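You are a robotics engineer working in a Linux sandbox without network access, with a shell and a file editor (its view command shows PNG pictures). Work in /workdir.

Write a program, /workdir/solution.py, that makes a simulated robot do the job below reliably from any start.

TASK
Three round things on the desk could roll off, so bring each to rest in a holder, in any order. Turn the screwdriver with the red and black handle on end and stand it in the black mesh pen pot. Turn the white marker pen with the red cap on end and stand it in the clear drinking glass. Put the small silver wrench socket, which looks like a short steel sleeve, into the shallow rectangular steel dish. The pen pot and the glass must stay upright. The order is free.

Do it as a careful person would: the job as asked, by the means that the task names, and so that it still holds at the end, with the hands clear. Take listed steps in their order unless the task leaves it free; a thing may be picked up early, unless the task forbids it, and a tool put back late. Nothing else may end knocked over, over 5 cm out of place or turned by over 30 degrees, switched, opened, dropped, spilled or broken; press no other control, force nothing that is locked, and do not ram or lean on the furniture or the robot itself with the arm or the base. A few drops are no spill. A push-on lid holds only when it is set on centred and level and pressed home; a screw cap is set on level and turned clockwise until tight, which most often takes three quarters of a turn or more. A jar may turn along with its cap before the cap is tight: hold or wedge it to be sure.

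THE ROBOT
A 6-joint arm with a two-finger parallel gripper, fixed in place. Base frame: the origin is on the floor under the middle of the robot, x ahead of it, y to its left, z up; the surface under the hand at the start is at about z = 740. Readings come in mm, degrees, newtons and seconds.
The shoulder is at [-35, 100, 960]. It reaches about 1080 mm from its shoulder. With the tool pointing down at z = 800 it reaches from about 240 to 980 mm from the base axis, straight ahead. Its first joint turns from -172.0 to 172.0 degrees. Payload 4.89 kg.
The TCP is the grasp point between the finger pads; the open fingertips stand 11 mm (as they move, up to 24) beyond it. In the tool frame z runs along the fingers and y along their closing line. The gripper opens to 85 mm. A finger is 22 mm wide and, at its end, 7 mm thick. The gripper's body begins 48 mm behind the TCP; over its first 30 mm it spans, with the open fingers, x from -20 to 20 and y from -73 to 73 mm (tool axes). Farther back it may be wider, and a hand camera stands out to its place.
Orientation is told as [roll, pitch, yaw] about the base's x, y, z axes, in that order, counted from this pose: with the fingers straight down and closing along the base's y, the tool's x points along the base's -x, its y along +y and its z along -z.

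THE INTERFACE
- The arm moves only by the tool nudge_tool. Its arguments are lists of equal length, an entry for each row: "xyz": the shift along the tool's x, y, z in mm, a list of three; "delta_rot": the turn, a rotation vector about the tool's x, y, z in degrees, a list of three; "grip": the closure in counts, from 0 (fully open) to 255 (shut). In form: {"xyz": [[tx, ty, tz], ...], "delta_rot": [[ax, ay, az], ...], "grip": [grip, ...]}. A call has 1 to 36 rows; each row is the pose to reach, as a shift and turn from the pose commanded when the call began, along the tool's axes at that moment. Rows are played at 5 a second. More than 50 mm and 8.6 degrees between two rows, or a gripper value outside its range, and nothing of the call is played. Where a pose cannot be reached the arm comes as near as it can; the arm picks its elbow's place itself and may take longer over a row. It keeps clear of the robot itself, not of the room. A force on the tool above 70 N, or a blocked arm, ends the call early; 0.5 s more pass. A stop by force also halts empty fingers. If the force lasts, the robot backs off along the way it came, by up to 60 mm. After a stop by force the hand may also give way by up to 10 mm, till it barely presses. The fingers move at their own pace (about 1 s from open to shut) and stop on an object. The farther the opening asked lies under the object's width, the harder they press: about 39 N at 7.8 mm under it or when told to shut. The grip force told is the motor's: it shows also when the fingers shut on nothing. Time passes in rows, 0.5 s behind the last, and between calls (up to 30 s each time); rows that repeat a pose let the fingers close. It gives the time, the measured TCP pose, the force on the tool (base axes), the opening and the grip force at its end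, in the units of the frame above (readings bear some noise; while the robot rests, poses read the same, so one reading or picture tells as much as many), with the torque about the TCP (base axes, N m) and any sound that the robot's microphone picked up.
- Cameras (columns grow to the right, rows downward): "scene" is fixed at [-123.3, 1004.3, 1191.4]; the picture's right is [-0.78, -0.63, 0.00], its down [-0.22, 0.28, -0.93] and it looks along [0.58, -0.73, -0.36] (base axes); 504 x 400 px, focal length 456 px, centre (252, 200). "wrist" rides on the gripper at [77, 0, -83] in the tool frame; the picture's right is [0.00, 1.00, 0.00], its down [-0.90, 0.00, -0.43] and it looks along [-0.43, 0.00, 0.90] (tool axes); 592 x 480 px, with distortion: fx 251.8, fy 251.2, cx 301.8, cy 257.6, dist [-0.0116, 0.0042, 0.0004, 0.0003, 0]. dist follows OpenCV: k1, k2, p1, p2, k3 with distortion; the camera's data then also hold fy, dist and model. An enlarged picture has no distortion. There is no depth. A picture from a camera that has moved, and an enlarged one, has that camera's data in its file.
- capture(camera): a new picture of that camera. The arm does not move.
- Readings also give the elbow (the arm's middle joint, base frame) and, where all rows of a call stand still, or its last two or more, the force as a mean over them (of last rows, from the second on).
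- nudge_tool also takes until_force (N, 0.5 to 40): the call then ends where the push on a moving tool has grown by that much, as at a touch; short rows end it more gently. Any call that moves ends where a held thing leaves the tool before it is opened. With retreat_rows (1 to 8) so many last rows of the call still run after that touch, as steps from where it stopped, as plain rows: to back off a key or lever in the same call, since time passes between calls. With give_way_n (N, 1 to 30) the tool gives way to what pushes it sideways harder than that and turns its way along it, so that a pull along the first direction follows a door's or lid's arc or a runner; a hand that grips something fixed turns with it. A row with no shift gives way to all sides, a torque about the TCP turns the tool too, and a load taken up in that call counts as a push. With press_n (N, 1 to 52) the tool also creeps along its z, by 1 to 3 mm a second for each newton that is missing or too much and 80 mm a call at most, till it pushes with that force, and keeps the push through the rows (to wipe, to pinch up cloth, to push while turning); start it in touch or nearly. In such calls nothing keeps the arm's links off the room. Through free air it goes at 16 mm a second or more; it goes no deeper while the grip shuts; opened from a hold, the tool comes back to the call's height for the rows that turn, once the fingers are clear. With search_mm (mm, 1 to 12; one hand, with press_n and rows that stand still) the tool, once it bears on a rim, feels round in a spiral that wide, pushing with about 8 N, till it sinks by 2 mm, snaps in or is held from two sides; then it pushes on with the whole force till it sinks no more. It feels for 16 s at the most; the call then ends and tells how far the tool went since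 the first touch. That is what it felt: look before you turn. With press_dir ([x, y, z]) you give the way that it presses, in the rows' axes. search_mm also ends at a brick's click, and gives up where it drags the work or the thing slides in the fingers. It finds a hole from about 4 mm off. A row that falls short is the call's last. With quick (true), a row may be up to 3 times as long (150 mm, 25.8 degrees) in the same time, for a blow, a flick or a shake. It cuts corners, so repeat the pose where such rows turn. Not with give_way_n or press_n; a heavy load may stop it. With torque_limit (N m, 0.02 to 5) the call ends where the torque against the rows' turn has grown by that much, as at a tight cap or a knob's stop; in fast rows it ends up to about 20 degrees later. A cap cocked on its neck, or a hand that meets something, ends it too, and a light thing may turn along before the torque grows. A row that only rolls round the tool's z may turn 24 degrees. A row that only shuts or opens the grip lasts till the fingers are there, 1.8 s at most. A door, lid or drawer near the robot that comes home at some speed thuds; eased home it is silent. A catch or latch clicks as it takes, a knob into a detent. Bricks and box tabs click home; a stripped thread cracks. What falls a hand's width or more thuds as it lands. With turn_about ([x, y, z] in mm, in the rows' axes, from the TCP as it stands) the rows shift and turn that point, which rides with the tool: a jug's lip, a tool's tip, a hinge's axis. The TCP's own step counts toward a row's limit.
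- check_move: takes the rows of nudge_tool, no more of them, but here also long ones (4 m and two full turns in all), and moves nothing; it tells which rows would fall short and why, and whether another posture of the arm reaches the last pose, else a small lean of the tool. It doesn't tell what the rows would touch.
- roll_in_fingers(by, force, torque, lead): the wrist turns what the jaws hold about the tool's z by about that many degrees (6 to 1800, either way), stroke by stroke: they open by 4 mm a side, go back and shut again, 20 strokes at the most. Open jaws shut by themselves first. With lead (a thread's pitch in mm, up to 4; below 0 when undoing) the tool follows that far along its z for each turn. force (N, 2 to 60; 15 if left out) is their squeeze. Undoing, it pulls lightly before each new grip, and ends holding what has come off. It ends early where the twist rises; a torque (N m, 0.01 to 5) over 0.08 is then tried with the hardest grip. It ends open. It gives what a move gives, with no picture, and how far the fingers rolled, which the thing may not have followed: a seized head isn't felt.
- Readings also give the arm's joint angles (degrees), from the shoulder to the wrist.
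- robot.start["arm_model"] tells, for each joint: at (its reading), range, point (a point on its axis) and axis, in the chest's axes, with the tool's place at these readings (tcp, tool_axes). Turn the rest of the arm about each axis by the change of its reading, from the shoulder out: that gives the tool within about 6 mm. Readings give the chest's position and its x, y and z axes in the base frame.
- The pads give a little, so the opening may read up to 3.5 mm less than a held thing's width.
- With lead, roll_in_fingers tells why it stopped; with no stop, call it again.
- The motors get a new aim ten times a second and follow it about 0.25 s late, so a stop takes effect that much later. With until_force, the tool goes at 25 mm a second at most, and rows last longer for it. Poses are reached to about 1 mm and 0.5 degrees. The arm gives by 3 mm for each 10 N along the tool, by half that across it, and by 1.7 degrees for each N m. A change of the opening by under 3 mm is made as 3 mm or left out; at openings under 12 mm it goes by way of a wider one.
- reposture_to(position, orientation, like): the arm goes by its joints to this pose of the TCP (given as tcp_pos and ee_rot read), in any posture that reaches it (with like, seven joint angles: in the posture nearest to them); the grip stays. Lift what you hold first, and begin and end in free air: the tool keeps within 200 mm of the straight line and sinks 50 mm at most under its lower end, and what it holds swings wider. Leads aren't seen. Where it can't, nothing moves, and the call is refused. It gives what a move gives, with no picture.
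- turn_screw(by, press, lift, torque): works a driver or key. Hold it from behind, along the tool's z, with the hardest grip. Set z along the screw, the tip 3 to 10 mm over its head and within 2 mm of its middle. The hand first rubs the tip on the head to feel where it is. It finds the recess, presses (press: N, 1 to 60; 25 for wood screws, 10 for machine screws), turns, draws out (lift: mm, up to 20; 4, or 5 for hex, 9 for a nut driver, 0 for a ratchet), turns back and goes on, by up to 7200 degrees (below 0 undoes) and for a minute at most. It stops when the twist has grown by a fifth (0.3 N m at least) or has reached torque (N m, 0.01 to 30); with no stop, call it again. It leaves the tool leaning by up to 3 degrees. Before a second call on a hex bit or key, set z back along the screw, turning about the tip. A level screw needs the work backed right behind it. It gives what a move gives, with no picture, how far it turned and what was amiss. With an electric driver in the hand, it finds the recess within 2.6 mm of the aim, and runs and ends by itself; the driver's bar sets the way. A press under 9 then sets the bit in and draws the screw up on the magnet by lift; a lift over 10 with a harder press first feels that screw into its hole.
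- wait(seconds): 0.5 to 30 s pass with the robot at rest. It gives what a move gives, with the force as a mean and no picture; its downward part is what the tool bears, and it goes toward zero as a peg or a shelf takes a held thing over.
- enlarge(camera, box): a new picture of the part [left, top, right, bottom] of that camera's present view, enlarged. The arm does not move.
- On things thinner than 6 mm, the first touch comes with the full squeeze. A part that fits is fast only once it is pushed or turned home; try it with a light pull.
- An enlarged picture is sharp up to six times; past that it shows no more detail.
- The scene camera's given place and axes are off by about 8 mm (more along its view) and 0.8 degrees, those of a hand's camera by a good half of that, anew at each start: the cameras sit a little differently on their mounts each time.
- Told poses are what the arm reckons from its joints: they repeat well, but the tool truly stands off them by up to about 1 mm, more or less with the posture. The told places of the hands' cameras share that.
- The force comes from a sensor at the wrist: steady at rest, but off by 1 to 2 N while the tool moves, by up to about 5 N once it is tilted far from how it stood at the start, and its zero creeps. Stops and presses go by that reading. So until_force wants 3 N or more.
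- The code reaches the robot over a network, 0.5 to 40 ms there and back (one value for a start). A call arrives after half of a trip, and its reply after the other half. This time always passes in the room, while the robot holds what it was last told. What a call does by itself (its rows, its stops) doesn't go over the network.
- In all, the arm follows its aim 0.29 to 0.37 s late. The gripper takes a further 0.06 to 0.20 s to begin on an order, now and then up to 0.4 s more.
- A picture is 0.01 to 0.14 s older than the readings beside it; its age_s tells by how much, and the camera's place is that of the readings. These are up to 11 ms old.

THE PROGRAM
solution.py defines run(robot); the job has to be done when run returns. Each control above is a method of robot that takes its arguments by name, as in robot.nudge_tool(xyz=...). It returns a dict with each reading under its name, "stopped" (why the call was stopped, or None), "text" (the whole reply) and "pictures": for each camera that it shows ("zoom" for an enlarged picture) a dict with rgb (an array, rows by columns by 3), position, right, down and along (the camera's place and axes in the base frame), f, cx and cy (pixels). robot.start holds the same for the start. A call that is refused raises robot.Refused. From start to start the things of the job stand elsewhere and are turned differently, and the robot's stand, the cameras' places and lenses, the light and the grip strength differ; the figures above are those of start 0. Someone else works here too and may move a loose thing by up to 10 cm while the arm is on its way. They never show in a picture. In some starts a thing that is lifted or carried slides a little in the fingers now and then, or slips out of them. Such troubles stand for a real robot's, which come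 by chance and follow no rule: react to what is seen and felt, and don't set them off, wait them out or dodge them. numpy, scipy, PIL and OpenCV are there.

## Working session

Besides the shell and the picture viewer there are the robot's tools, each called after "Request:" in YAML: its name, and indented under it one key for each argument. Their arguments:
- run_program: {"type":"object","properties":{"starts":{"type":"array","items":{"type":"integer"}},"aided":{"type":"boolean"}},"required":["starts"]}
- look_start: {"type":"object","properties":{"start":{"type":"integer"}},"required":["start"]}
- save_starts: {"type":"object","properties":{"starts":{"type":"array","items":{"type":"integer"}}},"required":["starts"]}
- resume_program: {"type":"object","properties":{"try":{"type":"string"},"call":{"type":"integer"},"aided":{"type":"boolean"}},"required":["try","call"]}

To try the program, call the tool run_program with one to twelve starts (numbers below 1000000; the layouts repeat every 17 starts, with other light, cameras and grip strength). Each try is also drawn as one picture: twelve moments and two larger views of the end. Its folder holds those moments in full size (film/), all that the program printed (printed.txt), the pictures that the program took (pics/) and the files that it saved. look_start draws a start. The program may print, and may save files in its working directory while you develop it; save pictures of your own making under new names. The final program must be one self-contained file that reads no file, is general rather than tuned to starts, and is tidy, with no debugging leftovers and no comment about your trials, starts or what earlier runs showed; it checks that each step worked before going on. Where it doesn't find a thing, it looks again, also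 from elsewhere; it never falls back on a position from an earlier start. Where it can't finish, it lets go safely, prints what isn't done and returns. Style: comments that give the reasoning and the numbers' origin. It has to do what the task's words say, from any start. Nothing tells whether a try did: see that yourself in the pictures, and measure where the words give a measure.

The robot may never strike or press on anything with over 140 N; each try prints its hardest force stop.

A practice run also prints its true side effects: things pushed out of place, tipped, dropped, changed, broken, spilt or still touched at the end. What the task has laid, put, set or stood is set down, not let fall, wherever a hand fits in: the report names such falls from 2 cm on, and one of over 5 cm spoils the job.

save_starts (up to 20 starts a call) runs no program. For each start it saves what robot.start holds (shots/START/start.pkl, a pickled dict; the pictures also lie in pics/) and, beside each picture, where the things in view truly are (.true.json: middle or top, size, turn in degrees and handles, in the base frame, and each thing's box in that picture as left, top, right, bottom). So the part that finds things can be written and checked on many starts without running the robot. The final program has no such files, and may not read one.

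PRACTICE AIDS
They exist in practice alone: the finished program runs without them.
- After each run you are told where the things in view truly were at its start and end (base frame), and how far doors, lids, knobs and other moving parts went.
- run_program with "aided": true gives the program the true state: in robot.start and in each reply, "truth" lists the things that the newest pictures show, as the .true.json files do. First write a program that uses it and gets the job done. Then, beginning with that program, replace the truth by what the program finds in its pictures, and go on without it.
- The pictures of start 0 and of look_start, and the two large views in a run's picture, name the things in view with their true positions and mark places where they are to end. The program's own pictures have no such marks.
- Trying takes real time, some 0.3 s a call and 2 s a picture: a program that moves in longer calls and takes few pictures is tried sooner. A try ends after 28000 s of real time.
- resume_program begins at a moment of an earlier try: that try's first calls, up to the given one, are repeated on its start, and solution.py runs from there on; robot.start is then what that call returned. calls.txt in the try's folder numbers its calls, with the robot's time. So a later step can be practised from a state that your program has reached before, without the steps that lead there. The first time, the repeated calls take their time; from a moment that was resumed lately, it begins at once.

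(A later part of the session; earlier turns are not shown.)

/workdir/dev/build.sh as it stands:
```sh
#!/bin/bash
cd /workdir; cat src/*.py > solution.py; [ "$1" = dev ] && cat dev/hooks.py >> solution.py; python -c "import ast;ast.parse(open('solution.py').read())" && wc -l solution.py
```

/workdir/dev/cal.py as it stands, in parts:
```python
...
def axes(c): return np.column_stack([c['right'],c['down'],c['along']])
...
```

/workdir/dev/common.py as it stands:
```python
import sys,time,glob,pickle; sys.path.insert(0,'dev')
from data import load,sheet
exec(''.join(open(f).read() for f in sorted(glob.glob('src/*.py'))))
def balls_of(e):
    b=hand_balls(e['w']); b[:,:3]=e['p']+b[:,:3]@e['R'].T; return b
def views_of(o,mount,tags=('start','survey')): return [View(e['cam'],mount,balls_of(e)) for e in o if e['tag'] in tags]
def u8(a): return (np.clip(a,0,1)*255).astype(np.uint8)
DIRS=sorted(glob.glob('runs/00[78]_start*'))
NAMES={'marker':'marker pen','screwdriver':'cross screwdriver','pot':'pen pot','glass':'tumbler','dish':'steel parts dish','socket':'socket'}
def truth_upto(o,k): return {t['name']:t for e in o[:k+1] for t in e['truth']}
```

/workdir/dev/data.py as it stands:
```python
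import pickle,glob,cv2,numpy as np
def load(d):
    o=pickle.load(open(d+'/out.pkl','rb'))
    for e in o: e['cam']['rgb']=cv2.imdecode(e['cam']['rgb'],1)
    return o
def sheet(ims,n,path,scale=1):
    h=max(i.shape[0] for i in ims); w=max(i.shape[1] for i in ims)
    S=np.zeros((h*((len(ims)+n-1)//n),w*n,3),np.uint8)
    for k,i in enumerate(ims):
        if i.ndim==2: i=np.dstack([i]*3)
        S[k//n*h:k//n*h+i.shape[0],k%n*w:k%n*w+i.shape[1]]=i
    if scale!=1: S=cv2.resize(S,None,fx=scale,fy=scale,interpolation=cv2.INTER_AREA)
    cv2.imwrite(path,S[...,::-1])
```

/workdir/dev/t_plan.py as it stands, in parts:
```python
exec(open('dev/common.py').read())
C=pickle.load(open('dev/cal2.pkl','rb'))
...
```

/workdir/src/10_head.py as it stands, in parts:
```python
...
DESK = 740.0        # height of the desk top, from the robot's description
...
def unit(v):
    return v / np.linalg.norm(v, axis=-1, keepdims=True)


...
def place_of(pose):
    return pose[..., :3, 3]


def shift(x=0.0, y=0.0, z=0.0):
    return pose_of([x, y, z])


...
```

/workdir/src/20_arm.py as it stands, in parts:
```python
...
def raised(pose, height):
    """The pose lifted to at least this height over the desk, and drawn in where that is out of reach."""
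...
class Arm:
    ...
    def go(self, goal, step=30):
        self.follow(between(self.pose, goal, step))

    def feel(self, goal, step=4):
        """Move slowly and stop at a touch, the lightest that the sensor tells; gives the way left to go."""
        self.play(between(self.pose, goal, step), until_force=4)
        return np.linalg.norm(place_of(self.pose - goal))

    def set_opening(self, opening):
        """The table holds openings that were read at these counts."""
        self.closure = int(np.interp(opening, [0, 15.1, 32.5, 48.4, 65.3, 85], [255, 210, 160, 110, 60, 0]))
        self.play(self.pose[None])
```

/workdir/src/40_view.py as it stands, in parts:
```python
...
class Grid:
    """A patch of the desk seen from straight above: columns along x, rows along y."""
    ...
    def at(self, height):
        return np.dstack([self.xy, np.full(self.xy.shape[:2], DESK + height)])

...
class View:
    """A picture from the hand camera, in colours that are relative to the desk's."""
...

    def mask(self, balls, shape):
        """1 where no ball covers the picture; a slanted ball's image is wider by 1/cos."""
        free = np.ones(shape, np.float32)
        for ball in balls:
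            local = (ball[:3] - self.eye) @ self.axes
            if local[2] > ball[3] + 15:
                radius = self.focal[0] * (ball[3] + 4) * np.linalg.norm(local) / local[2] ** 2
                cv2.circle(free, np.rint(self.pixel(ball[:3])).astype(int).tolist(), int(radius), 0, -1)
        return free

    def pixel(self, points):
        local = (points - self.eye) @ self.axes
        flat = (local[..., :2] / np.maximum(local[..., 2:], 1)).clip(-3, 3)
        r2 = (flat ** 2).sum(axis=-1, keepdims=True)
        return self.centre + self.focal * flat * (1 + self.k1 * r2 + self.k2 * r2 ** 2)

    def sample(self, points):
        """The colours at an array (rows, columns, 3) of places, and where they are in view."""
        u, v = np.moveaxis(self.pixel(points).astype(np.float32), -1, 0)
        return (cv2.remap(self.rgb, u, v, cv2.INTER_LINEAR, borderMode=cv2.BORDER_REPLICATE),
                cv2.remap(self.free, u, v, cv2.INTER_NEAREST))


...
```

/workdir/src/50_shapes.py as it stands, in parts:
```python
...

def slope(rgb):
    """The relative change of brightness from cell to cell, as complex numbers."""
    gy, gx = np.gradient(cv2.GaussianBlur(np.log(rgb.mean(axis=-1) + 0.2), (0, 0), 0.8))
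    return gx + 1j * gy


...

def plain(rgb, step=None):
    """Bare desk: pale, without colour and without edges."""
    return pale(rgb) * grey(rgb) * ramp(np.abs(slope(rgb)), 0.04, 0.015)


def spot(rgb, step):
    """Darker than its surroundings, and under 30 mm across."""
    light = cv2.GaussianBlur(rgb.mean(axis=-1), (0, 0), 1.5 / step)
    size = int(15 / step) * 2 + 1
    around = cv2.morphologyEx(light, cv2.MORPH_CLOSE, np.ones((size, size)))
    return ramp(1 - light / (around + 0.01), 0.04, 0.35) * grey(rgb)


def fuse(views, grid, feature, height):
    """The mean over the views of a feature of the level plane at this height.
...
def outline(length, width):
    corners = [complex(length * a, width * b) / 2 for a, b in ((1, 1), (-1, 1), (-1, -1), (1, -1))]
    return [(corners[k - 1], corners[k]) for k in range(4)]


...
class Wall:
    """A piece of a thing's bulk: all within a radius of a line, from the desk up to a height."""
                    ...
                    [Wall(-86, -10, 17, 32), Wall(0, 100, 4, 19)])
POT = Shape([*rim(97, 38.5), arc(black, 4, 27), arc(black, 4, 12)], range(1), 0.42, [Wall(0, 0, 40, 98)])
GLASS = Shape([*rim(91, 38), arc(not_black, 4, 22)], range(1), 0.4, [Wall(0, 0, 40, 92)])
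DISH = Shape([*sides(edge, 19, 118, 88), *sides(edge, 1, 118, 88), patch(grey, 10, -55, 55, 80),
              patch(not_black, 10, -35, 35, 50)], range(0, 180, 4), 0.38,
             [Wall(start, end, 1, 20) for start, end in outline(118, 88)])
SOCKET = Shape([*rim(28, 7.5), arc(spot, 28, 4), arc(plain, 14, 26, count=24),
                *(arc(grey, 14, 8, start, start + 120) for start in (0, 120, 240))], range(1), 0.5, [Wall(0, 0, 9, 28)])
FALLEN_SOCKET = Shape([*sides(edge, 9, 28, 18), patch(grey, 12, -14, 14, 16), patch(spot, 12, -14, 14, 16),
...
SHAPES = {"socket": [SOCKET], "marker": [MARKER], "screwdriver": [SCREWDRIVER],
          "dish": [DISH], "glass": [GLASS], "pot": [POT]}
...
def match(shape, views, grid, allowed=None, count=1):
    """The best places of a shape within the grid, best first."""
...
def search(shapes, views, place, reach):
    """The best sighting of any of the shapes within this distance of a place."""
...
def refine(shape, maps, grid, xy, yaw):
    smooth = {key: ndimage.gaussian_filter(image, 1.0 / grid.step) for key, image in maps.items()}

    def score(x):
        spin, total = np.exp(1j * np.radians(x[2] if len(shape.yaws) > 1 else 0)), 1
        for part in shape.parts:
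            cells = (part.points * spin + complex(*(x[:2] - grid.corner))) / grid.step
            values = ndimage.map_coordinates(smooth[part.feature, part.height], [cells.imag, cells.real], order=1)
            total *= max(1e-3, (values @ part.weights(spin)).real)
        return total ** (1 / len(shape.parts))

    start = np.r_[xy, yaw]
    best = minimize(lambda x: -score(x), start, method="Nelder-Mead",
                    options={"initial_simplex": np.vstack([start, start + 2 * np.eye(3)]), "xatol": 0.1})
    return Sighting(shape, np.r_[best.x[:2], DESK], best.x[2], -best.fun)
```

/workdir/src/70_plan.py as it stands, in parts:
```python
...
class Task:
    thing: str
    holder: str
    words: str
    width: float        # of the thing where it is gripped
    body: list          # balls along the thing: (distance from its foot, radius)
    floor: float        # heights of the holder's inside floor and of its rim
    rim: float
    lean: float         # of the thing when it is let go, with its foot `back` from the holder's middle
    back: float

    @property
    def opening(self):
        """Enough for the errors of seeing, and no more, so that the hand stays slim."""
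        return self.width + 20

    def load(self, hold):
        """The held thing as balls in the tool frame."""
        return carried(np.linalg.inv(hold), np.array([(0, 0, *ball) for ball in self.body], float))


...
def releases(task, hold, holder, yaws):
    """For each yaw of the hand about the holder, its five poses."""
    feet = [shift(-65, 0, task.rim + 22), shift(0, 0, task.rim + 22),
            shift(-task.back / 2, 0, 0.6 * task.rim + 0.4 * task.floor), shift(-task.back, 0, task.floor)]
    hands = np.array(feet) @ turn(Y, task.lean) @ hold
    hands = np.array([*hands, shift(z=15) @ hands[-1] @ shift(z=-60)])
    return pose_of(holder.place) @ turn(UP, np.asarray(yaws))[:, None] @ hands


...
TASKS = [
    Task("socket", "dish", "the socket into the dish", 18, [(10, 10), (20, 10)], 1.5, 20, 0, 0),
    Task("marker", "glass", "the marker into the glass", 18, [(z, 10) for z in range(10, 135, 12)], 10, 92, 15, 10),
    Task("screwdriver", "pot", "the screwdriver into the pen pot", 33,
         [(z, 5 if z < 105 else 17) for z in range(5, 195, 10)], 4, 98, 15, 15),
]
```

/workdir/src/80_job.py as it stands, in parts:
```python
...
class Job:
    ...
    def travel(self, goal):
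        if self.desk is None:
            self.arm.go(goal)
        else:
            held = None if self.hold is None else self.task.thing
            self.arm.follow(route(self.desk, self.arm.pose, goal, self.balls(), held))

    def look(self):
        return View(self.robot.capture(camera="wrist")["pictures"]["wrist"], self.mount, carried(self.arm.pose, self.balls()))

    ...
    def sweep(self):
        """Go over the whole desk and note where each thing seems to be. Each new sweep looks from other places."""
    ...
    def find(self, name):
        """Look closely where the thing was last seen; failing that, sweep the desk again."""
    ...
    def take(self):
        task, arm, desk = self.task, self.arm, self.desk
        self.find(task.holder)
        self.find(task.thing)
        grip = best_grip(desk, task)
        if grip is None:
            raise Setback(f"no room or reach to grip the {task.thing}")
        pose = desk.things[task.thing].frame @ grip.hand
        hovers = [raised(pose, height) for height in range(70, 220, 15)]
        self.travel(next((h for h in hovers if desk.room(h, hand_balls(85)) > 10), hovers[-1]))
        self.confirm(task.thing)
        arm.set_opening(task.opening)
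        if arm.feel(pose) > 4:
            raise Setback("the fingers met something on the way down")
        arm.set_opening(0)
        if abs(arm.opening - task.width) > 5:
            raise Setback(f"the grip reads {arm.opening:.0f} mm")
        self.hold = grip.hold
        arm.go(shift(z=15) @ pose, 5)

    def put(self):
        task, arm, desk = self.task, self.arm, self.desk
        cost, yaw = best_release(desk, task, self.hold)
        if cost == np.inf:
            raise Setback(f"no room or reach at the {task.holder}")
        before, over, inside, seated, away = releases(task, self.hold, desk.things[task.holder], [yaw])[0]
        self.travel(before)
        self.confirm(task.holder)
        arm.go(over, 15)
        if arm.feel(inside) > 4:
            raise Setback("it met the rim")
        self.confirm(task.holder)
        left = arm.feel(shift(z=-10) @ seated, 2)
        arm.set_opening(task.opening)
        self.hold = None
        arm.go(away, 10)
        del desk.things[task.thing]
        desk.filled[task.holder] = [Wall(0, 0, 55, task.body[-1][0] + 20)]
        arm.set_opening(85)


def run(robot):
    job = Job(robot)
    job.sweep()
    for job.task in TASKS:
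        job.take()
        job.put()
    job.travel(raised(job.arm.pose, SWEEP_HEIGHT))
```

Request:
run_program:
  starts: [0,2]
  aided: true

```text
start 0: the program ran to its end; ended at 110 s after 52 calls; force stops 0; side effects: none; picture: runs/009_start0/film.png
truly, at the start (base frame, mm): cross screwdriver middle [842.0, 315.0, 755.0], turned -23.0 degrees; pen pot middle [553.0, 386.0, 789.0], turned -15.0 degrees; marker pen middle [298.0, 610.0, 749.0], turned 143.0 degrees; tumbler middle [470.0, 472.0, 786.0], turned -144.0 degrees; socket middle [794.0, 193.0, 754.0], turned -18.0 degrees; steel parts dish middle [964.0, 168.0, 750.0], turned -150.0 degrees; kitchen scale tare button middle [597.0, 646.0, 759.0], slid to -0.0 (shut 0.0, open 2.0)
truly, at the end (base frame, mm): cross screwdriver middle [842.0, 315.0, 755.0], turned -23.0 degrees; pen pot middle [553.0, 386.0, 789.0], turned -15.0 degrees; marker pen middle [298.0, 610.0, 749.0], turned 143.0 degrees; tumbler middle [470.0, 472.0, 786.0], turned -144.0 degrees; socket middle [784.0, 264.0, 754.0], turned -30.0 degrees; steel parts dish middle [964.0, 168.0, 750.0], turned -150.0 degrees; cell checker middle [912.0, 403.0, 749.0], turned -45.0 degrees; three-cell battery pack middle [1077.0, 235.0, 754.0], turned -31.0 degrees; checker lead middle [989.0, 424.0, 743.0]; checker plug middle [1050.0, 406.0, 745.0], turned -140.0 degrees; four-cell battery pack middle [1118.0, 297.0, 754.0], turned -54.0 degrees; elevator stick middle [834.0, 555.0, 810.0], turned to 0.0 degrees (shut 0.0, open 26.0); aileron gimbal middle [834.0, 555.0, 777.0], turned to 0.0 degrees (shut 0.0, open 26.0); radio transmitter middle [802.0, 589.0, 768.0], turned -45.0 degrees; three-cell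 battery pack middle [1153.0, 360.0, 754.0], turned -41.0 degrees; throttle stick middle [757.0, 612.0, 806.0], turned to -26.0 degrees (shut -26.0, open 26.0)
truly, parts that move: kitchen scale tare button slides from 0 (shut) to 2 (open) mm: -0 at the start, -0 to -0 on the way, -0 at the end; elevator stick turns from 0 (shut) to 26 (open) degrees: 0 at the start, 0 to 0 on the way, 0 at the end; throttle stick turns from -26 (shut) to 26 (open) degrees: -26 at the start, -26 to -26 on the way, -26 at the end; aileron gimbal turns from 0 (shut) to 26 (open) degrees: 0 at the start, 0 to 0 on the way, 0 at the end; rudder gimbal turns from 0 (shut) to 26 (open) degrees: 0 at the start, 0 to 0 on the way, 0 at the end; checker step key slides from 0 (shut) to 2 (open) mm: -0 at the start, -0 to -0 on the way, -0 at the end; transmitter power switch slides from 0 (shut) to 10 (open) mm: 0 at the start, 0 to 0 on the way, 0 at the end; motor hold switch turns from -18 (shut) to 18 (open) degrees: 18 at the start, 18 to 18 on the way, 18 at the end
File "solution.py", line 989, in run
    job.take()
    ~~~~~~~~^^
  File "solution.py", line 1024, in new
    try: r = old(self, *a)
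             ~~~^^^^^^^^^^
  File "solution.py", line 954, in take
    self.confirm(task.thing)
    ~~~~~~~~~~~~^^^^^^^^^^^^
  File "solution.py", line 1024, in new
    try: r = old(self, *a)
             ~~~^^^^^^^^^^
  File "solution.py", line 939, in confirm
    raise Setback(f"the {name} is not where it was")
<run_path>.Setback: the socket is not where it was

start 2: the program ran to its end; ended at 102 s after 49 calls; force stops 0; side effects: socket is still touched; picture: runs/009_start2/film.png
truly, at the start (base frame, mm): cross screwdriver middle [785.0, 247.0, 755.0], turned -69.0 degrees; pen pot middle [499.0, 472.0, 789.0], turned 99.0 degrees; marker pen middle [132.0, 764.0, 749.0], turned -136.0 degrees; tumbler middle [303.0, 566.0, 786.0], turned -38.0 degrees; socket middle [561.0, 406.0, 754.0], turned -10.0 degrees; steel parts dish middle [629.0, 339.0, 750.0], turned -119.0 degrees; kitchen scale tare button middle [526.0, 646.0, 759.0], slid to -0.0 (shut 0.0, open 2.0); throttle stick middle [687.0, 612.0, 806.0], turned to -26.0 degrees (shut -26.0, open 26.0); transmitter power switch middle [698.0, 564.0, 790.0], slid to 0.0 (shut 0.0, open 10.0)
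truly, at the end (base frame, mm): cross screwdriver middle [785.0, 247.0, 755.0], turned -69.0 degrees; pen pot middle [499.0, 472.0, 789.0], turned 99.0 degrees; marker pen middle [132.0, 764.0, 749.0], turned -136.0 degrees; socket middle [617.0, 347.0, 767.0], turned -18.0 degrees; steel parts dish middle [629.0, 339.0, 750.0], turned -119.0 degrees; cell checker middle [841.0, 403.0, 749.0], turned -45.0 degrees; checker step key middle [849.0, 371.0, 759.0], slid to -0.0 (shut 0.0, open 2.0); radio transmitter middle [731.0, 589.0, 768.0], turned -45.0 degrees; aileron gimbal middle [763.0, 555.0, 777.0], turned to 0.0 degrees (shut 0.0, open 26.0); elevator stick middle [763.0, 555.0, 810.0], turned to 0.0 degrees (shut 0.0, open 26.0); throttle stick middle [687.0, 612.0, 806.0], turned to -26.0 degrees (shut -26.0, open 26.0); rudder gimbal middle [697.0, 622.0, 777.0], turned to 0.0 degrees (shut 0.0, open 26.0); checker lead middle [919.0, 424.0, 743.0]; servo middle [873.0, 612.0, 759.0], turned -45.0 degrees; checker plug middle [979.0, 406.0, 745.0], turned -140.0 degrees; servo horn middle [874.0, 622.0, 781.0], turned to 22.0 degrees (shut -70.0, open 70.0)
truly, parts that move: kitchen scale tare button slides from 0 (shut) to 2 (open) mm: -0 at the start, -0 to -0 on the way, -0 at the end; throttle stick turns from -26 (shut) to 26 (open) degrees: -26 at the start, -26 to -26 on the way, -26 at the end; transmitter power switch slides from 0 (shut) to 10 (open) mm: 0 at the start, 0 to 0 on the way, 0 at the end; checker step key slides from 0 (shut) to 2 (open) mm: -0 at the start, -0 to -0 on the way, -0 at the end; elevator stick turns from 0 (shut) to 26 (open) degrees: 0 at the start, 0 to 0 on the way, 0 at the end; aileron gimbal turns from 0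 (shut) to 26 (open) degrees: 0 at the start, 0 to 0 on the way, 0 at the end; rudder gimbal turns from 0 (shut) to 26 (open) degrees: 0 at the start, 0 to 0 on the way, 0 at the end; steel box latch turns from 0 (shut) to 110 (open) degrees: -0 at the start, -0 to -0 on the way, -0 at the end

  File "solution.py", line 990, in run
    job.put()
    ~~~~~~~^^
  File "solution.py", line 1024, in new
    try: r = old(self, *a)
             ~~~^^^^^^^^^^
  File "solution.py", line 975, in put
    self.confirm(task.holder)
    ~~~~~~~~~~~~^^^^^^^^^^^^^
  File "solution.py", line 1024, in new
    try: r = old(self, *a)
             ~~~^^^^^^^^^^
  File "solution.py", line 939, in confirm
    raise Setback(f"the {name} is not where it was")
<run_path>.Setback: the dish is not where it was
```

```bash
cd /workdir && cat > dev/log.py <<'E'
exec(open('dev/common.py').read())
def log(d):
    L=pickle.load(open(d+'/log.pkl','rb'))
    for e in L:
        if 'cam' in e: e['cam']['rgb']=cv2.imdecode(e['cam']['rgb'],1)
    return L
def view_of(L,k):
    e=L[k]; w=None
    if e['call']=='enlarge':
        j=max(i for i in range(k) if L[i]['call']=='capture'); w=view_of(L,j).white
    return View(e['cam'],e['mount'],e['hidden'],w)
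def shown(L,k,mask=True):
    v=view_of(L,k); im=L[k]['cam']['rgb'].copy()
    if mask: im[(v.free-cv2.erode(v.free,np.ones((3,3))))>0]=(0,255,0)
    cv2.putText(im,f"{L[k]['n']} {L[k]['stack'][1]} {L[k]['stack'][2]}",(4,18),0,.6,(255,0,255),2); return im
E
cat runs/009_start*/notes.txt; python - <<'E'
exec(open('dev/log.py').read())
ims=[]
for d in('runs/009_start0','runs/009_start2'):
    L=log(d); K=[k for k,e in enumerate(L) if 'cam' in e and any('confirm' in s for s in e['stack'])]
    ims+=[shown(L,k) for k in K]
    last=None
    for e in L:
        t=e['truth']['socket']
        if t and t['centre']!=last: print(e['n'],e['stack'][:4],place_of(e['pose']).round(),t['centre']); last=t['centre']
sheet(ims[:1]+ims[2:],4,'pics/s.png',.6)
E
```

```text
[28] inspect dish 0.47 e9
[42] inspect dish 0.46 e4
[49] inspect socket 0.65 e2
[52] confirm('socket',) !the socket is not where it was
[52] take !the socket is not where it was
[28] inspect dish 0.43 e16
[35] inspect socket 0.63 e1
[38] confirm socket 0.67 e1
[42] take w19.1
[45] confirm dish 0.44 e8
[49] confirm('dish',) !the dish is not where it was
[49] put !the dish is not where it was
1 ['play', 'follow', 'go', 'travel'] [ 368.  474. 1106.] [794.0, 193.0, 754.0]
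50 ['play', 'follow', 'travel', 'take'] [781. 223. 938.] [784.0, 264.0, 754.0]
1 ['play', 'follow', 'go', 'travel'] [ 382.  451. 1053.] [561.0, 406.0, 754.0]
42 ['play', 'follow', 'go', 'take'] [560. 406. 773.] [560.0, 406.0, 769.0]
43 ['play', 'follow', 'travel', 'put'] [559. 406. 788.] [560.0, 379.0, 796.0]
45 ['zoom', 'zoom_on', 'confirm(dish)', 'new'] [559. 379. 816.] [560.0, 379.0, 797.0]
46 ['play', 'follow', 'go', 'put'] [559. 379. 816.] [616.0, 347.0, 796.0]
47 ['play', 'feel', 'put', 'new'] [614. 348. 815.] [617.0, 347.0, 767.0]
```

View /workdir/pics/s.png

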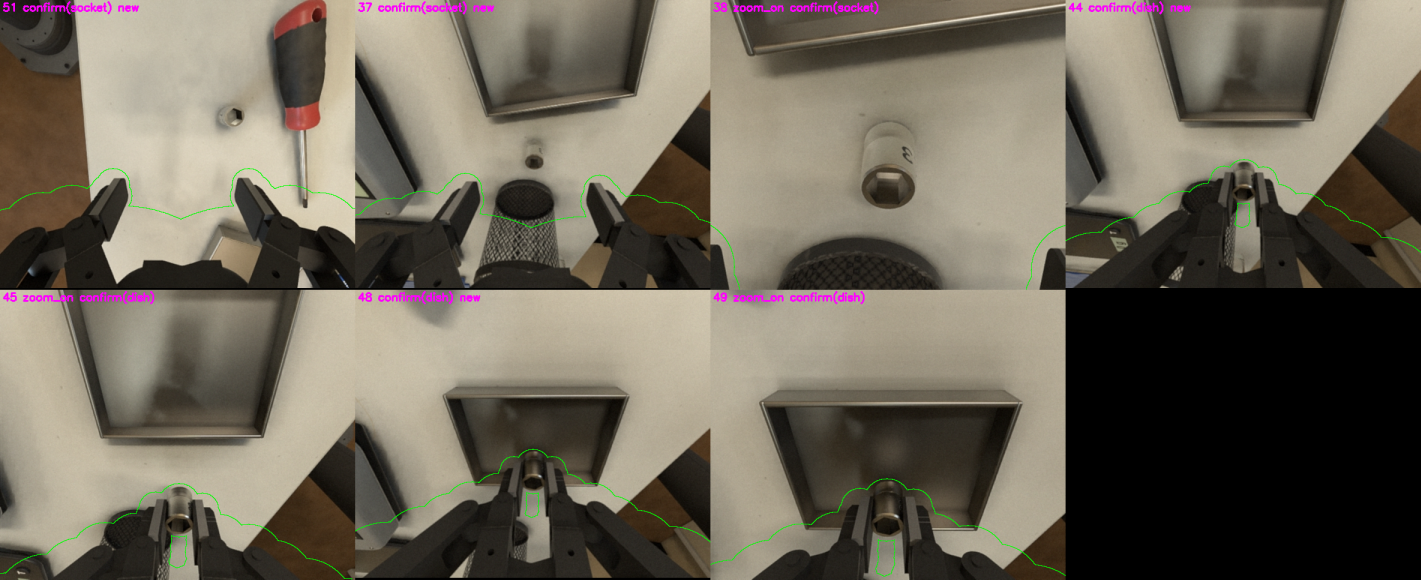

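```bash
cd /workdir && cat > dev/v10.py <<'E'
exec(open('dev/log.py').read())
ims=[]
L=log('runs/009_start2'); K=[k for k,e in enumerate(L) if e['call']=='enlarge' and any('(dish)' in s for s in e['stack'])]
print(L[-1]['mount'], L[-1]['truth']['dish'])
for k in K[:2]+K[-1:]:
    v=view_of(L,k); t=L[k]['truth']['dish']; g=Grid(t['centre'],85,.5)
    for h in(19,1):
        rgb,seen=v.sample(g.at(h)); im=u8(rgb*.9).copy()
        for a,b in outline(118,88):
            z=(np.array([a,b])*np.exp(1j*np.radians(t['yaw']))+85+85j)*2
            for q in np.linspace(z[0],z[1],12): cv2.circle(im,(int(q.real),int(q.imag)),2,(255,0,0),-1)
        ims.append(im)
    e=fuse([v],Grid(t['centre'],85,1),edge,19); ims.append(cv2.resize(u8(np.abs(e)),(341,341)))
sheet(ims,3,'pics/s.png',1)
E
python dev/v10.py
```

```text
[ 1.03302558  0.00834526  0.51549746 -0.39022344  0.46952852 -0.7370296 ] {'name': 'steel parts dish', 'centre': [629.0, 339.0, 750.0], 'size': [120.0, 90.0, 20.0], 'yaw': -119.0, 'tilt': 0, 'foot_top_z': [740.0, 760.0]}
```

View /workdir/pics/s.png

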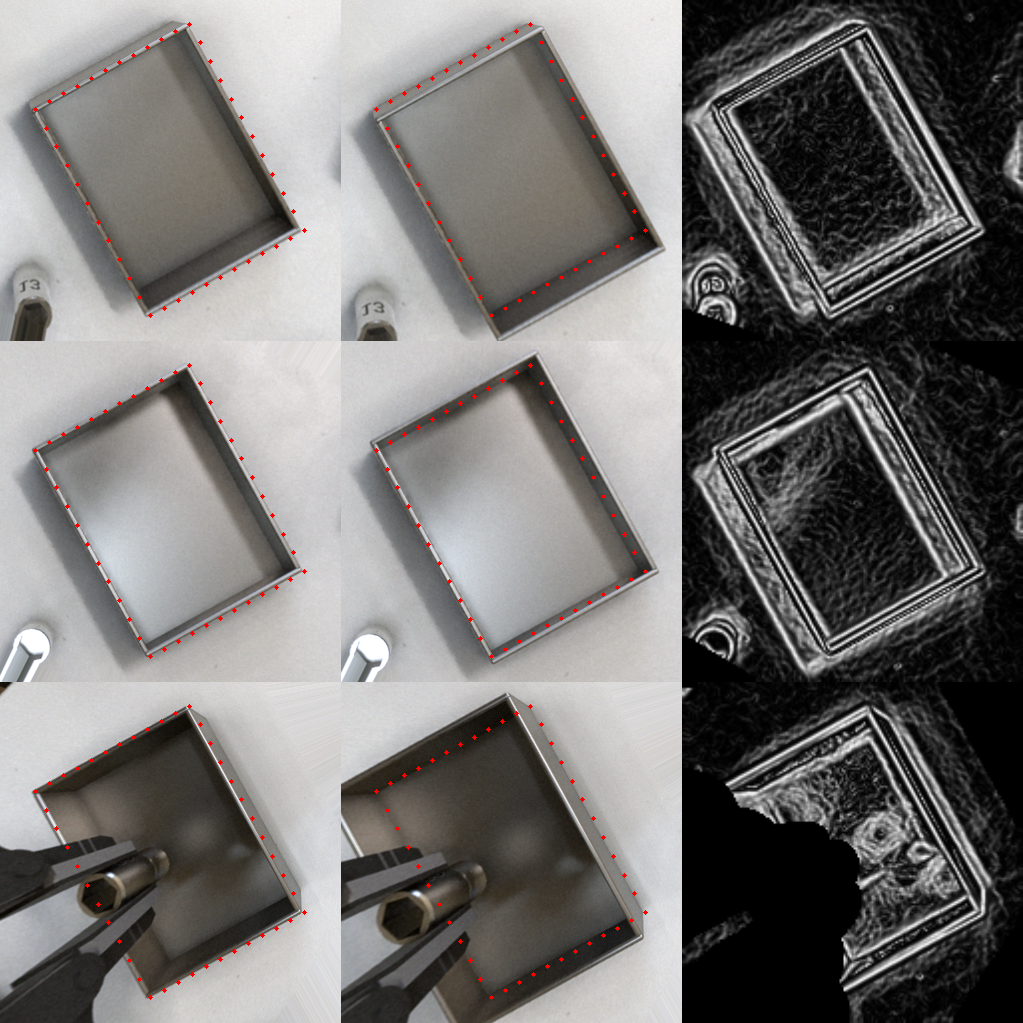

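```bash
cd /workdir && cat > dev/e_edge.py <<'E'
exec(open('dev/common.py').read())
from multiprocessing import Pool
C=pickle.load(open('dev/cal2.pkl','rb'))
def blur(z,s): return cv2.GaussianBlur(z.real.astype(np.float32),(0,0),s)+1j*cv2.GaussianBlur(z.imag.astype(np.float32),(0,0),s)
def variant(hp,sm,dil,noise):
    def f(rgb,step=None):
        g=slope(rgb)
        if hp: g=g-blur(g,hp)
        d=g**2; E=np.abs(d).astype(np.float32)
        if sm: d=blur(d,sm); E=cv2.GaussianBlur(E,(0,0),sm)
        return d/(cv2.dilate(E,np.ones((dil,dil)))+noise**2)
    return f
VAR=eval(sys.argv[1])
def one(d):
    global edge
    cv2.setNumThreads(1)
    o=load(d); V=views_of(o,C[d]); T=truth_upto(o,10); out={}
    g=Grid((600,350),520,2.0)
    ok=lambda xy:(np.linalg.norm(xy-[60,0],axis=-1)<1050)&(xy.sum(-1)>680)
    for var in VAR:
        old=edge; edge=variant(*var)
        for sh in (POT,GLASS,DISH,SOCKET):
            for p in sh.parts:
                if p.feature is old: p.feature=edge
        for n in ('pot','glass','dish','socket'):
            N=NAMES[n]; f=match(SHAPES[n][0],V,g,ok,4); e=[np.linalg.norm(s.place[:2]-T[N]['centre'][:2]) for s in f]
            good=[(s.score,x) for s,x in zip(f,e) if x<25] or [(0,99)]; bad=[s.score for s,x in zip(f,e) if x>=40] or [0]
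            k=[i for i,e in enumerate(o) if e['tag']=='zoom '+N][0]; t=truth_upto(o,k)[N]
            w=View(o[k-1]['cam'],C[d],balls_of(o[k])); v=View(o[k]['cam'],C[d],balls_of(o[k]),w.white)
            s=search(SHAPES[n],[v],np.r_[np.add(t['centre'][:2],[3,2]),DESK],20)
            out[var,n]=(*good[0],bad[0],s.score,np.linalg.norm(s.place[:2]-t['centre'][:2]))
    return out
R=Pool(2).map(one,DIRS)
for key in R[0]:
    a=np.array([r[key] for r in R])
    print(key,f"survey {a[:,0].min():.2f}/{np.median(a[:,0]):.2f} false {a[:,2].max():.2f} ratio {(a[:,0]/a[:,2]).min():.2f} err {np.median(a[:,1]):.1f}/{a[:,1].max():.0f} | zoom {a[:,3].min():.2f}/{np.median(a[:,3]):.2f} err {np.median(a[:,4]):.1f}/{a[:,4].max():.0f}")
E
time python dev/e_edge.py "[(0,0,3,.015),(2,1,5,.01),(2,1,5,.02),(1.5,.8,3,.01),(0,1,7,.03)]"
```

```text
((0, 0, 3, 0.015), 'pot') survey 0.49/0.58 false 0.40 ratio 1.25 err 2.5/6 | zoom 0.49/0.54 err 2.7/6
((0, 0, 3, 0.015), 'glass') survey 0.52/0.59 false 0.36 ratio 1.56 err 2.5/4 | zoom 0.42/0.55 err 1.6/5
((0, 0, 3, 0.015), 'dish') survey 0.46/0.52 false 0.36 ratio 1.37 err 2.8/12 | zoom 0.40/0.47 err 6.5/10
((0, 0, 3, 0.015), 'socket') survey 0.57/0.70 false 0.64 ratio 1.02 err 1.3/3 | zoom 0.62/0.67 err 1.8/5
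((2, 1, 5, 0.01), 'pot') survey 0.61/0.67 false 0.40 ratio 1.54 err 1.4/5 | zoom 0.42/0.57 err 1.3/9
((2, 1, 5, 0.01), 'glass') survey 0.64/0.78 false 0.37 ratio 1.95 err 1.3/3 | zoom 0.50/0.72 err 1.6/5
((2, 1, 5, 0.01), 'dish') survey 0.52/0.57 false 0.34 ratio 1.62 err 1.6/4 | zoom 0.38/0.52 err 2.1/4
((2, 1, 5, 0.01), 'socket') survey 0.52/0.66 false 0.55 ratio 1.10 err 1.4/3 | zoom 0.62/0.70 err 1.7/3
((2, 1, 5, 0.02), 'pot') survey 0.58/0.66 false 0.37 ratio 1.62 err 1.3/5 | zoom 0.40/0.56 err 1.3/9
((2, 1, 5, 0.02), 'glass') survey 0.63/0.77 false 0.37 ratio 1.94 err 1.3/3 | zoom 0.49/0.72 err 1.6/5
((2, 1, 5, 0.02), 'dish') survey 0.48/0.53 false 0.33 ratio 1.52 err 1.6/4 | zoom 0.32/0.47 err 2.1/4
((2, 1, 5, 0.02), 'socket') survey 0.50/0.65 false 0.54 ratio 1.07 err 1.4/3 | zoom 0.60/0.69 err 1.7/3
((1.5, 0.8, 3, 0.01), 'pot') survey 0.63/0.68 false 0.41 ratio 1.59 err 1.5/5 | zoom 0.51/0.60 err 1.4/8
((1.5, 0.8, 3, 0.01), 'glass') survey 0.66/0.80 false 0.38 ratio 1.92 err 1.4/3 | zoom 0.53/0.71 err 1.5/7
((1.5, 0.8, 3, 0.01), 'dish') survey 0.56/0.58 false 0.35 ratio 1.63 err 1.7/4 | zoom 0.40/0.55 err 1.8/4
((1.5, 0.8, 3, 0.01), 'socket') survey 0.56/0.69 false 0.56 ratio 1.16 err 1.5/3 | zoom 0.68/0.74 err 1.7/4
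((0, 1, 7, 0.03), 'pot') survey 0.53/0.60 false 0.40 ratio 1.34 err 2.0/6 | zoom 0.42/0.58 err 3.2/8
((0, 1, 7, 0.03), 'glass') survey 0.59/0.70 false 0.38 ratio 1.86 err 1.3/3 | zoom 0.46/0.70 err 1.4/5
((0, 1, 7, 0.03), 'dish') survey 0.43/0.52 false 0.32 ratio 1.53 err 1.9/6 | zoom 0.31/0.45 err 2.4/7
((0, 1, 7, 0.03), 'socket') survey 0.51/0.65 false 0.63 ratio 0.98 err 1.3/3 | zoom 0.57/0.69 err 1.7/4
real	5m56.745s
user	10m37.922s
sys	0m37.224s
```

```bash
cd /workdir && python - <<'E'
s=open('src/50_shapes.py').read()
a=s.index('def slope('); b=s.index('def plain(')
s=s[:a]+'''def blur(image, cells):
    if np.iscomplexobj(image):
        return blur(image.real, cells) + 1j * blur(image.imag, cells)
    return cv2.GaussianBlur(image, (0, 0), cells)


def slope(rgb):
    """The relative change of brightness from cell to cell, as complex numbers."""
    gy, gx = np.gradient(blur(np.log(rgb.mean(axis=-1) + 0.2), 0.8))
    return gx + 1j * gy


def edge(rgb, step=None):
    """Sharp edges and thin lines, by their doubled angle so that bright and dark ones count alike.

    Taking off the mean slope removes the soft edges of shadows. Each edge is scaled by
    the strongest nearby, or by the grain (1 % a cell), so the light doesn't matter.
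    """
    slopes = slope(rgb)
    doubled = (slopes - blur(slopes, 1.5)) ** 2
    return blur(doubled, 0.8) / (cv2.dilate(blur(np.abs(doubled), 0.8), np.ones((3, 3))) + 0.01 ** 2)


'''+s[b:]
s=s.replace("light = cv2.GaussianBlur(rgb.mean(axis=-1), (0, 0), 1.5 / step)","light = blur(rgb.mean(axis=-1), 1.5 / step)")
s=s.replace("ndimage.gaussian_filter(image, 1.0 / grid.step)","blur(image, 1.0 / grid.step)")
s=s.replace("range(1), 0.42, [Wall(0, 0, 40, 98)]","range(1), 0.46, [Wall(0, 0, 40, 98)]").replace("range(1), 0.4, [Wall(0, 0, 40, 92)]","range(1), 0.46, [Wall(0, 0, 40, 92)]").replace("range(0, 180, 4), 0.38,","range(0, 180, 4), 0.4,").replace("range(1), 0.5, [Wall(0, 0, 9, 28)]","range(1), 0.58, [Wall(0, 0, 9, 28)]")
open('src/50_shapes.py','w').write(s)
s=open('src/40_view.py').read()
a=s.index('    def mask('); b=s.index('    def pixel(')
s=s[:a]+'''    def mask(self, balls, shape):
        """1 where no ball covers the picture, with 3 mm to spare."""
        free = np.ones(shape, np.float32)
        angles = np.radians(np.arange(0, 360, 20))[:, None]
        for ball in balls:
            toward, radius = ball[:3] - self.eye, ball[3] + 3
            if toward @ self.axes[:, 2] > radius:
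                across = unit(np.cross(toward, self.axes[:, 0]))
                ring = np.cos(angles) * across + np.sin(angles) * unit(np.cross(toward, across))
                outline = ball[:3] + ring * radius / np.sqrt(1 - radius ** 2 / (toward @ toward))
                cv2.fillConvexPoly(free, np.rint(self.pixel(outline)).astype(np.int32), 0)
        return free

'''+s[b:]
open('src/40_view.py','w').write(s)
s=open('src/70_plan.py').read()
s=s.replace("    back: float\n","    back: float\n    short: float        # how far short of the holder the hand stops to see it\n")
s=s.replace("shift(-65, 0, task.rim + 22)","shift(-task.short, 0, task.rim + 22)")
s=s.replace("1.5, 20, 0, 0),","1.5, 20, 0, 0, 10),").replace("10, 92, 15, 10),","10, 92, 15, 10, 65),").replace("4, 98, 15, 15),","4, 98, 15, 15, 65),")
open('src/70_plan.py','w').write(s)
s=open('src/80_job.py').read()
a=s.index('        left = arm.feel(')
s=s[:a]+'''        left = arm.feel(shift(z=-10) @ seated, 2)
        self.look()
        arm.set_opening(task.opening)
        self.hold = None
        self.look()
        arm.go(away, 10)
        del desk.things[task.thing]
        desk.filled[task.holder] = [Wall(0, 0, 55, task.body[-1][0] + 20)]
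        self.clear_off()
        self.views_of(desk.things[task.holder])

    def clear_off(self):
        self.arm.set_opening(max(self.arm.opening, self.task.opening))
        self.travel(raised(self.arm.pose, 150))
        self.arm.set_opening(85)

    def stow(self):
        for _ in range(4):
            try:
                if self.hold is None:
                    self.take()
                else:
                    self.find(self.task.holder)
                self.put()
                return True
            except Setback:
                if self.arm.opening < self.task.width - 6:
                    self.hold = None
                if self.hold is None:
                    self.clear_off()
        return False


def run(robot):
    job = Job(robot)
    job.sweep()
    for job.task in TASKS:
        if not job.stow():
            print("Not done:", job.task.words)
            return
'''
s=s.replace("""        self.hold = grip.hold
        arm.go(shift(z=15) @ pose, 5)
""","""        self.hold = grip.hold
        self.look()
        arm.go(shift(z=15) @ pose, 5)
        self.look()
""")
open('src/80_job.py','w').write(s)
E
dev/build.sh dev
```

```text
1079 solution.py
```

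Request:
run_program:
  starts: [0,2,13,4]
  aided: true

```text
start 0: the program ran to its end; ended at 305 s after 184 calls; force stops 0; side effects: none; picture: runs/010_start0/film.png
truly, at the start (base frame, mm): cross screwdriver middle [842.0, 315.0, 755.0], turned -23.0 degrees; pen pot middle [553.0, 386.0, 789.0], turned -15.0 degrees; marker pen middle [298.0, 610.0, 749.0], turned 143.0 degrees; tumbler middle [470.0, 472.0, 786.0], turned -144.0 degrees; socket middle [794.0, 193.0, 754.0], turned -18.0 degrees; steel parts dish middle [964.0, 168.0, 750.0], turned -150.0 degrees; kitchen scale tare button middle [597.0, 646.0, 759.0], slid to -0.0 (shut 0.0, open 2.0)
truly, at the end (base frame, mm): cross screwdriver middle [528.0, 404.0, 844.0], turned -33.0 degrees; pen pot middle [554.0, 385.0, 789.0], turned -15.0 degrees; marker pen middle [467.0, 459.0, 811.0], turned -87.0 degrees; tumbler middle [470.0, 472.0, 786.0], turned -144.0 degrees; socket middle [964.0, 167.0, 757.0], turned -57.0 degrees; steel parts dish middle [964.0, 168.0, 750.0], turned -150.0 degrees; kitchen scale tare button middle [597.0, 646.0, 759.0], slid to -0.0 (shut 0.0, open 2.0); transmitter power switch middle [769.0, 564.0, 790.0], slid to 0.0 (shut 0.0, open 10.0); throttle stick middle [757.0, 612.0, 806.0], turned to -26.0 degrees (shut -26.0, open 26.0); radio transmitter middle [802.0, 589.0, 768.0], turned -45.0 degrees
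truly, parts that move: kitchen scale tare button slides from 0 (shut) to 2 (open) mm: -0 at the start, -0 to -0 on the way, -0 at the end; elevator stick turns from 0 (shut) to 26 (open) degrees: 0 at the start, 0 to 0 on the way, 0 at the end; throttle stick turns from -26 (shut) to 26 (open) degrees: -26 at the start, -26 to -26 on the way, -26 at the end; aileron gimbal turns from 0 (shut) to 26 (open) degrees: 0 at the start, 0 to 0 on the way, 0 at the end; rudder gimbal turns from 0 (shut) to 26 (open) degrees: 0 at the start, 0 to 0 on the way, 0 at the end; checker step key slides from 0 (shut) to 2 (open) mm: -0 at the start, -0 to -0 on the way, -0 at the end; transmitter power switch slides from 0 (shut) to 10 (open) mm: 0 at the start, 0 to 0 on the way, 0 at the end; motor hold switch turns from -18 (shut) to 18 (open) degrees: 18 at the start, 18 to 18 on the way, 18 at the end

start 2: the program ran to its end; ended at 179 s after 96 calls; force stops 0; side effects: socket is still touched; picture: runs/010_start2/film.png
truly, at the start (base frame, mm): cross screwdriver middle [785.0, 247.0, 755.0], turned -69.0 degrees; pen pot middle [499.0, 472.0, 789.0], turned 99.0 degrees; marker pen middle [132.0, 764.0, 749.0], turned -136.0 degrees; tumbler middle [303.0, 566.0, 786.0], turned -38.0 degrees; socket middle [561.0, 406.0, 754.0], turned -10.0 degrees; steel parts dish middle [629.0, 339.0, 750.0], turned -119.0 degrees; kitchen scale tare button middle [526.0, 646.0, 759.0], slid to -0.0 (shut 0.0, open 2.0); throttle stick middle [687.0, 612.0, 806.0], turned to -26.0 degrees (shut -26.0, open 26.0); transmitter power switch middle [698.0, 564.0, 790.0], slid to 0.0 (shut 0.0, open 10.0)
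truly, at the end (base frame, mm): cross screwdriver middle [785.0, 247.0, 755.0], turned -69.0 degrees; pen pot middle [499.0, 472.0, 789.0], turned 99.0 degrees; marker pen middle [132.0, 764.0, 749.0], turned -136.0 degrees; socket middle [631.0, 336.0, 766.0], turned -19.0 degrees; steel parts dish middle [629.0, 339.0, 750.0], turned -119.0 degrees; checker step key middle [849.0, 371.0, 759.0], slid to -0.0 (shut 0.0, open 2.0); cell checker middle [841.0, 403.0, 749.0], turned -45.0 degrees; radio transmitter middle [731.0, 589.0, 768.0], turned -45.0 degrees; aileron gimbal middle [763.0, 555.0, 777.0], turned to 0.0 degrees (shut 0.0, open 26.0); elevator stick middle [763.0, 555.0, 810.0], turned to 0.0 degrees (shut 0.0, open 26.0); throttle stick middle [687.0, 612.0, 806.0], turned to -26.0 degrees (shut -26.0, open 26.0); rudder gimbal middle [697.0, 622.0, 777.0], turned to 0.0 degrees (shut 0.0, open 26.0); checker lead middle [919.0, 424.0, 743.0]; checker plug middle [979.0, 406.0, 745.0], turned -140.0 degrees; servo middle [873.0, 612.0, 759.0], turned -45.0 degrees; servo horn middle [874.0, 622.0, 781.0], turned to 22.0 degrees (shut -70.0, open 70.0)
truly, parts that move: kitchen scale tare button slides from 0 (shut) to 2 (open) mm: -0 at the start, -0 to -0 on the way, -0 at the end; throttle stick turns from -26 (shut) to 26 (open) degrees: -26 at the start, -26 to -26 on the way, -26 at the end; transmitter power switch slides from 0 (shut) to 10 (open) mm: 0 at the start, 0 to 0 on the way, 0 at the end; checker step key slides from 0 (shut) to 2 (open) mm: -0 at the start, -0 to -0 on the way, -0 at the end; elevator stick turns from 0 (shut) to 26 (open) degrees: 0 at the start, 0 to 0 on the way, 0 at the end; aileron gimbal turns from 0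 (shut) to 26 (open) degrees: 0 at the start, 0 to 0 on the way, 0 at the end; rudder gimbal turns from 0 (shut) to 26 (open) degrees: 0 at the start, 0 to 0 on the way, 0 at the end; steel box latch turns from 0 (shut) to 110 (open) degrees: -0 at the start, -0 to -0 on the way, -0 at the end
Not done: the socket into the dish

start 13: the program ran to its end; ended at 360 s after 219 calls; force stops 0; side effects: none; picture: runs/010_start13/film.png
truly, at the start (base frame, mm): cross screwdriver middle [712.0, 158.0, 755.0], turned 142.0 degrees; pen pot middle [517.0, 366.0, 789.0], turned 127.0 degrees; marker pen middle [340.0, 735.0, 749.0], turned 168.0 degrees; tumbler middle [446.0, 568.0, 786.0], turned -113.0 degrees; socket middle [722.0, 356.0, 754.0], turned 35.0 degrees; steel parts dish middle [954.0, 179.0, 750.0], turned 28.0 degrees
truly, at the end (base frame, mm): cross screwdriver middle [493.0, 385.0, 844.0], turned -44.0 degrees; pen pot middle [518.0, 365.0, 789.0], turned 127.0 degrees; marker pen middle [466.0, 572.0, 817.0], turned 15.0 degrees; tumbler middle [446.0, 568.0, 786.0], turned -113.0 degrees; socket middle [956.0, 176.0, 757.0], turned -55.0 degrees; steel parts dish middle [954.0, 179.0, 750.0], turned 28.0 degrees; transmitter power switch middle [768.0, 564.0, 790.0], slid to 0.0 (shut 0.0, open 10.0); kitchen scale tare button middle [597.0, 647.0, 759.0], slid to -0.0 (shut 0.0, open 2.0); throttle stick middle [757.0, 612.0, 806.0], turned to -26.0 degrees (shut -26.0, open 26.0); radio transmitter middle [801.0, 590.0, 768.0], turned -45.0 degrees; elevator stick middle [833.0, 555.0, 810.0], turned to 0.0 degrees (shut 0.0, open 26.0)
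truly, parts that move: elevator stick turns from 0 (shut) to 26 (open) degrees: 0 at the start, 0 to 0 on the way, 0 at the end; throttle stick turns from -26 (shut) to 26 (open) degrees: -26 at the start, -26 to -26 on the way, -26 at the end; aileron gimbal turns from 0 (shut) to 26 (open) degrees: 0 at the start, 0 to 0 on the way, 0 at the end; rudder gimbal turns from 0 (shut) to 26 (open) degrees: 0 at the start, 0 to 0 on the way, 0 at the end; checker step key slides from 0 (shut) to 2 (open) mm: -0 at the start, -0 to -0 on the way, -0 at the end; kitchen scale tare button slides from 0 (shut) to 2 (open) mm: -0 at the start, -0 to -0 on the way, -0 at the end; transmitter power switch slides from 0 (shut) to 10 (open) mm: 0 at the start, 0 to 0 on the way, 0 at the end; motor hold switch turns from -18 (shut) to 18 (open) degrees: 18 at the start, 18 to 18 on the way, 18 at the end

start 4: the program ran to its end; ended at 343 s after 203 calls; force stops 0; side effects: cross driver is still touched; picture: runs/010_start4/film.png
truly, at the start (base frame, mm): cross screwdriver middle [877.0, 143.0, 755.0], turned 154.0 degrees; pen pot middle [409.0, 387.0, 789.0], turned -142.0 degrees; marker pen middle [309.0, 581.0, 749.0], turned 152.0 degrees; tumbler middle [511.0, 293.0, 786.0], turned 106.0 degrees; socket middle [635.0, 320.0, 754.0], turned -132.0 degrees; steel parts dish middle [749.0, 46.0, 750.0], turned 67.0 degrees
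truly, at the end (base frame, mm): cross screwdriver middle [399.0, 425.0, 954.0], turned 107.0 degrees; pen pot middle [409.0, 387.0, 789.0], turned -142.0 degrees; marker pen middle [504.0, 302.0, 812.0], turned 132.0 degrees; tumbler middle [511.0, 293.0, 786.0], turned 106.0 degrees; socket middle [748.0, 48.0, 757.0], turned 137.0 degrees; steel parts dish middle [749.0, 46.0, 750.0], turned 67.0 degrees; kitchen scale middle [583.0, 640.0, 749.0], turned -45.0 degrees; throttle stick middle [722.0, 505.0, 806.0], turned to -26.0 degrees (shut -26.0, open 26.0); rudder gimbal middle [732.0, 515.0, 777.0], turned to 0.0 degrees (shut 0.0, open 26.0); radio transmitter middle [766.0, 483.0, 768.0], turned -45.0 degrees; elevator stick middle [798.0, 449.0, 810.0], turned to 0.0 degrees (shut 0.0, open 26.0)
truly, parts that move: checker step key slides from 0 (shut) to 2 (open) mm: -0 at the start, -0 to -0 on the way, -0 at the end; elevator stick turns from 0 (shut) to 26 (open) degrees: 0 at the start, 0 to 0 on the way, 0 at the end; throttle stick turns from -26 (shut) to 26 (open) degrees: -26 at the start, -26 to -26 on the way, -26 at the end; aileron gimbal turns from 0 (shut) to 26 (open) degrees: 0 at the start, 0 to 0 on the way, 0 at the end; rudder gimbal turns from 0 (shut) to 26 (open) degrees: 0 at the start, 0 to 0 on the way, 0 at the end; motor hold switch turns from -18 (shut) to 18 (open) degrees: 18 at the start, 18 to 18 on the way, 18 at the end; transmitter power switch slides from 0 (shut) to 10 (open) mm: 0 at the start, 0 to 0 on the way, 0 at the end; steel box latch turns from 0 (shut) to 110 (open) degrees: -0 at the start, -0 to -0 on the way, -0 at the end
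Not done: the screwdriver into the pen pot
```

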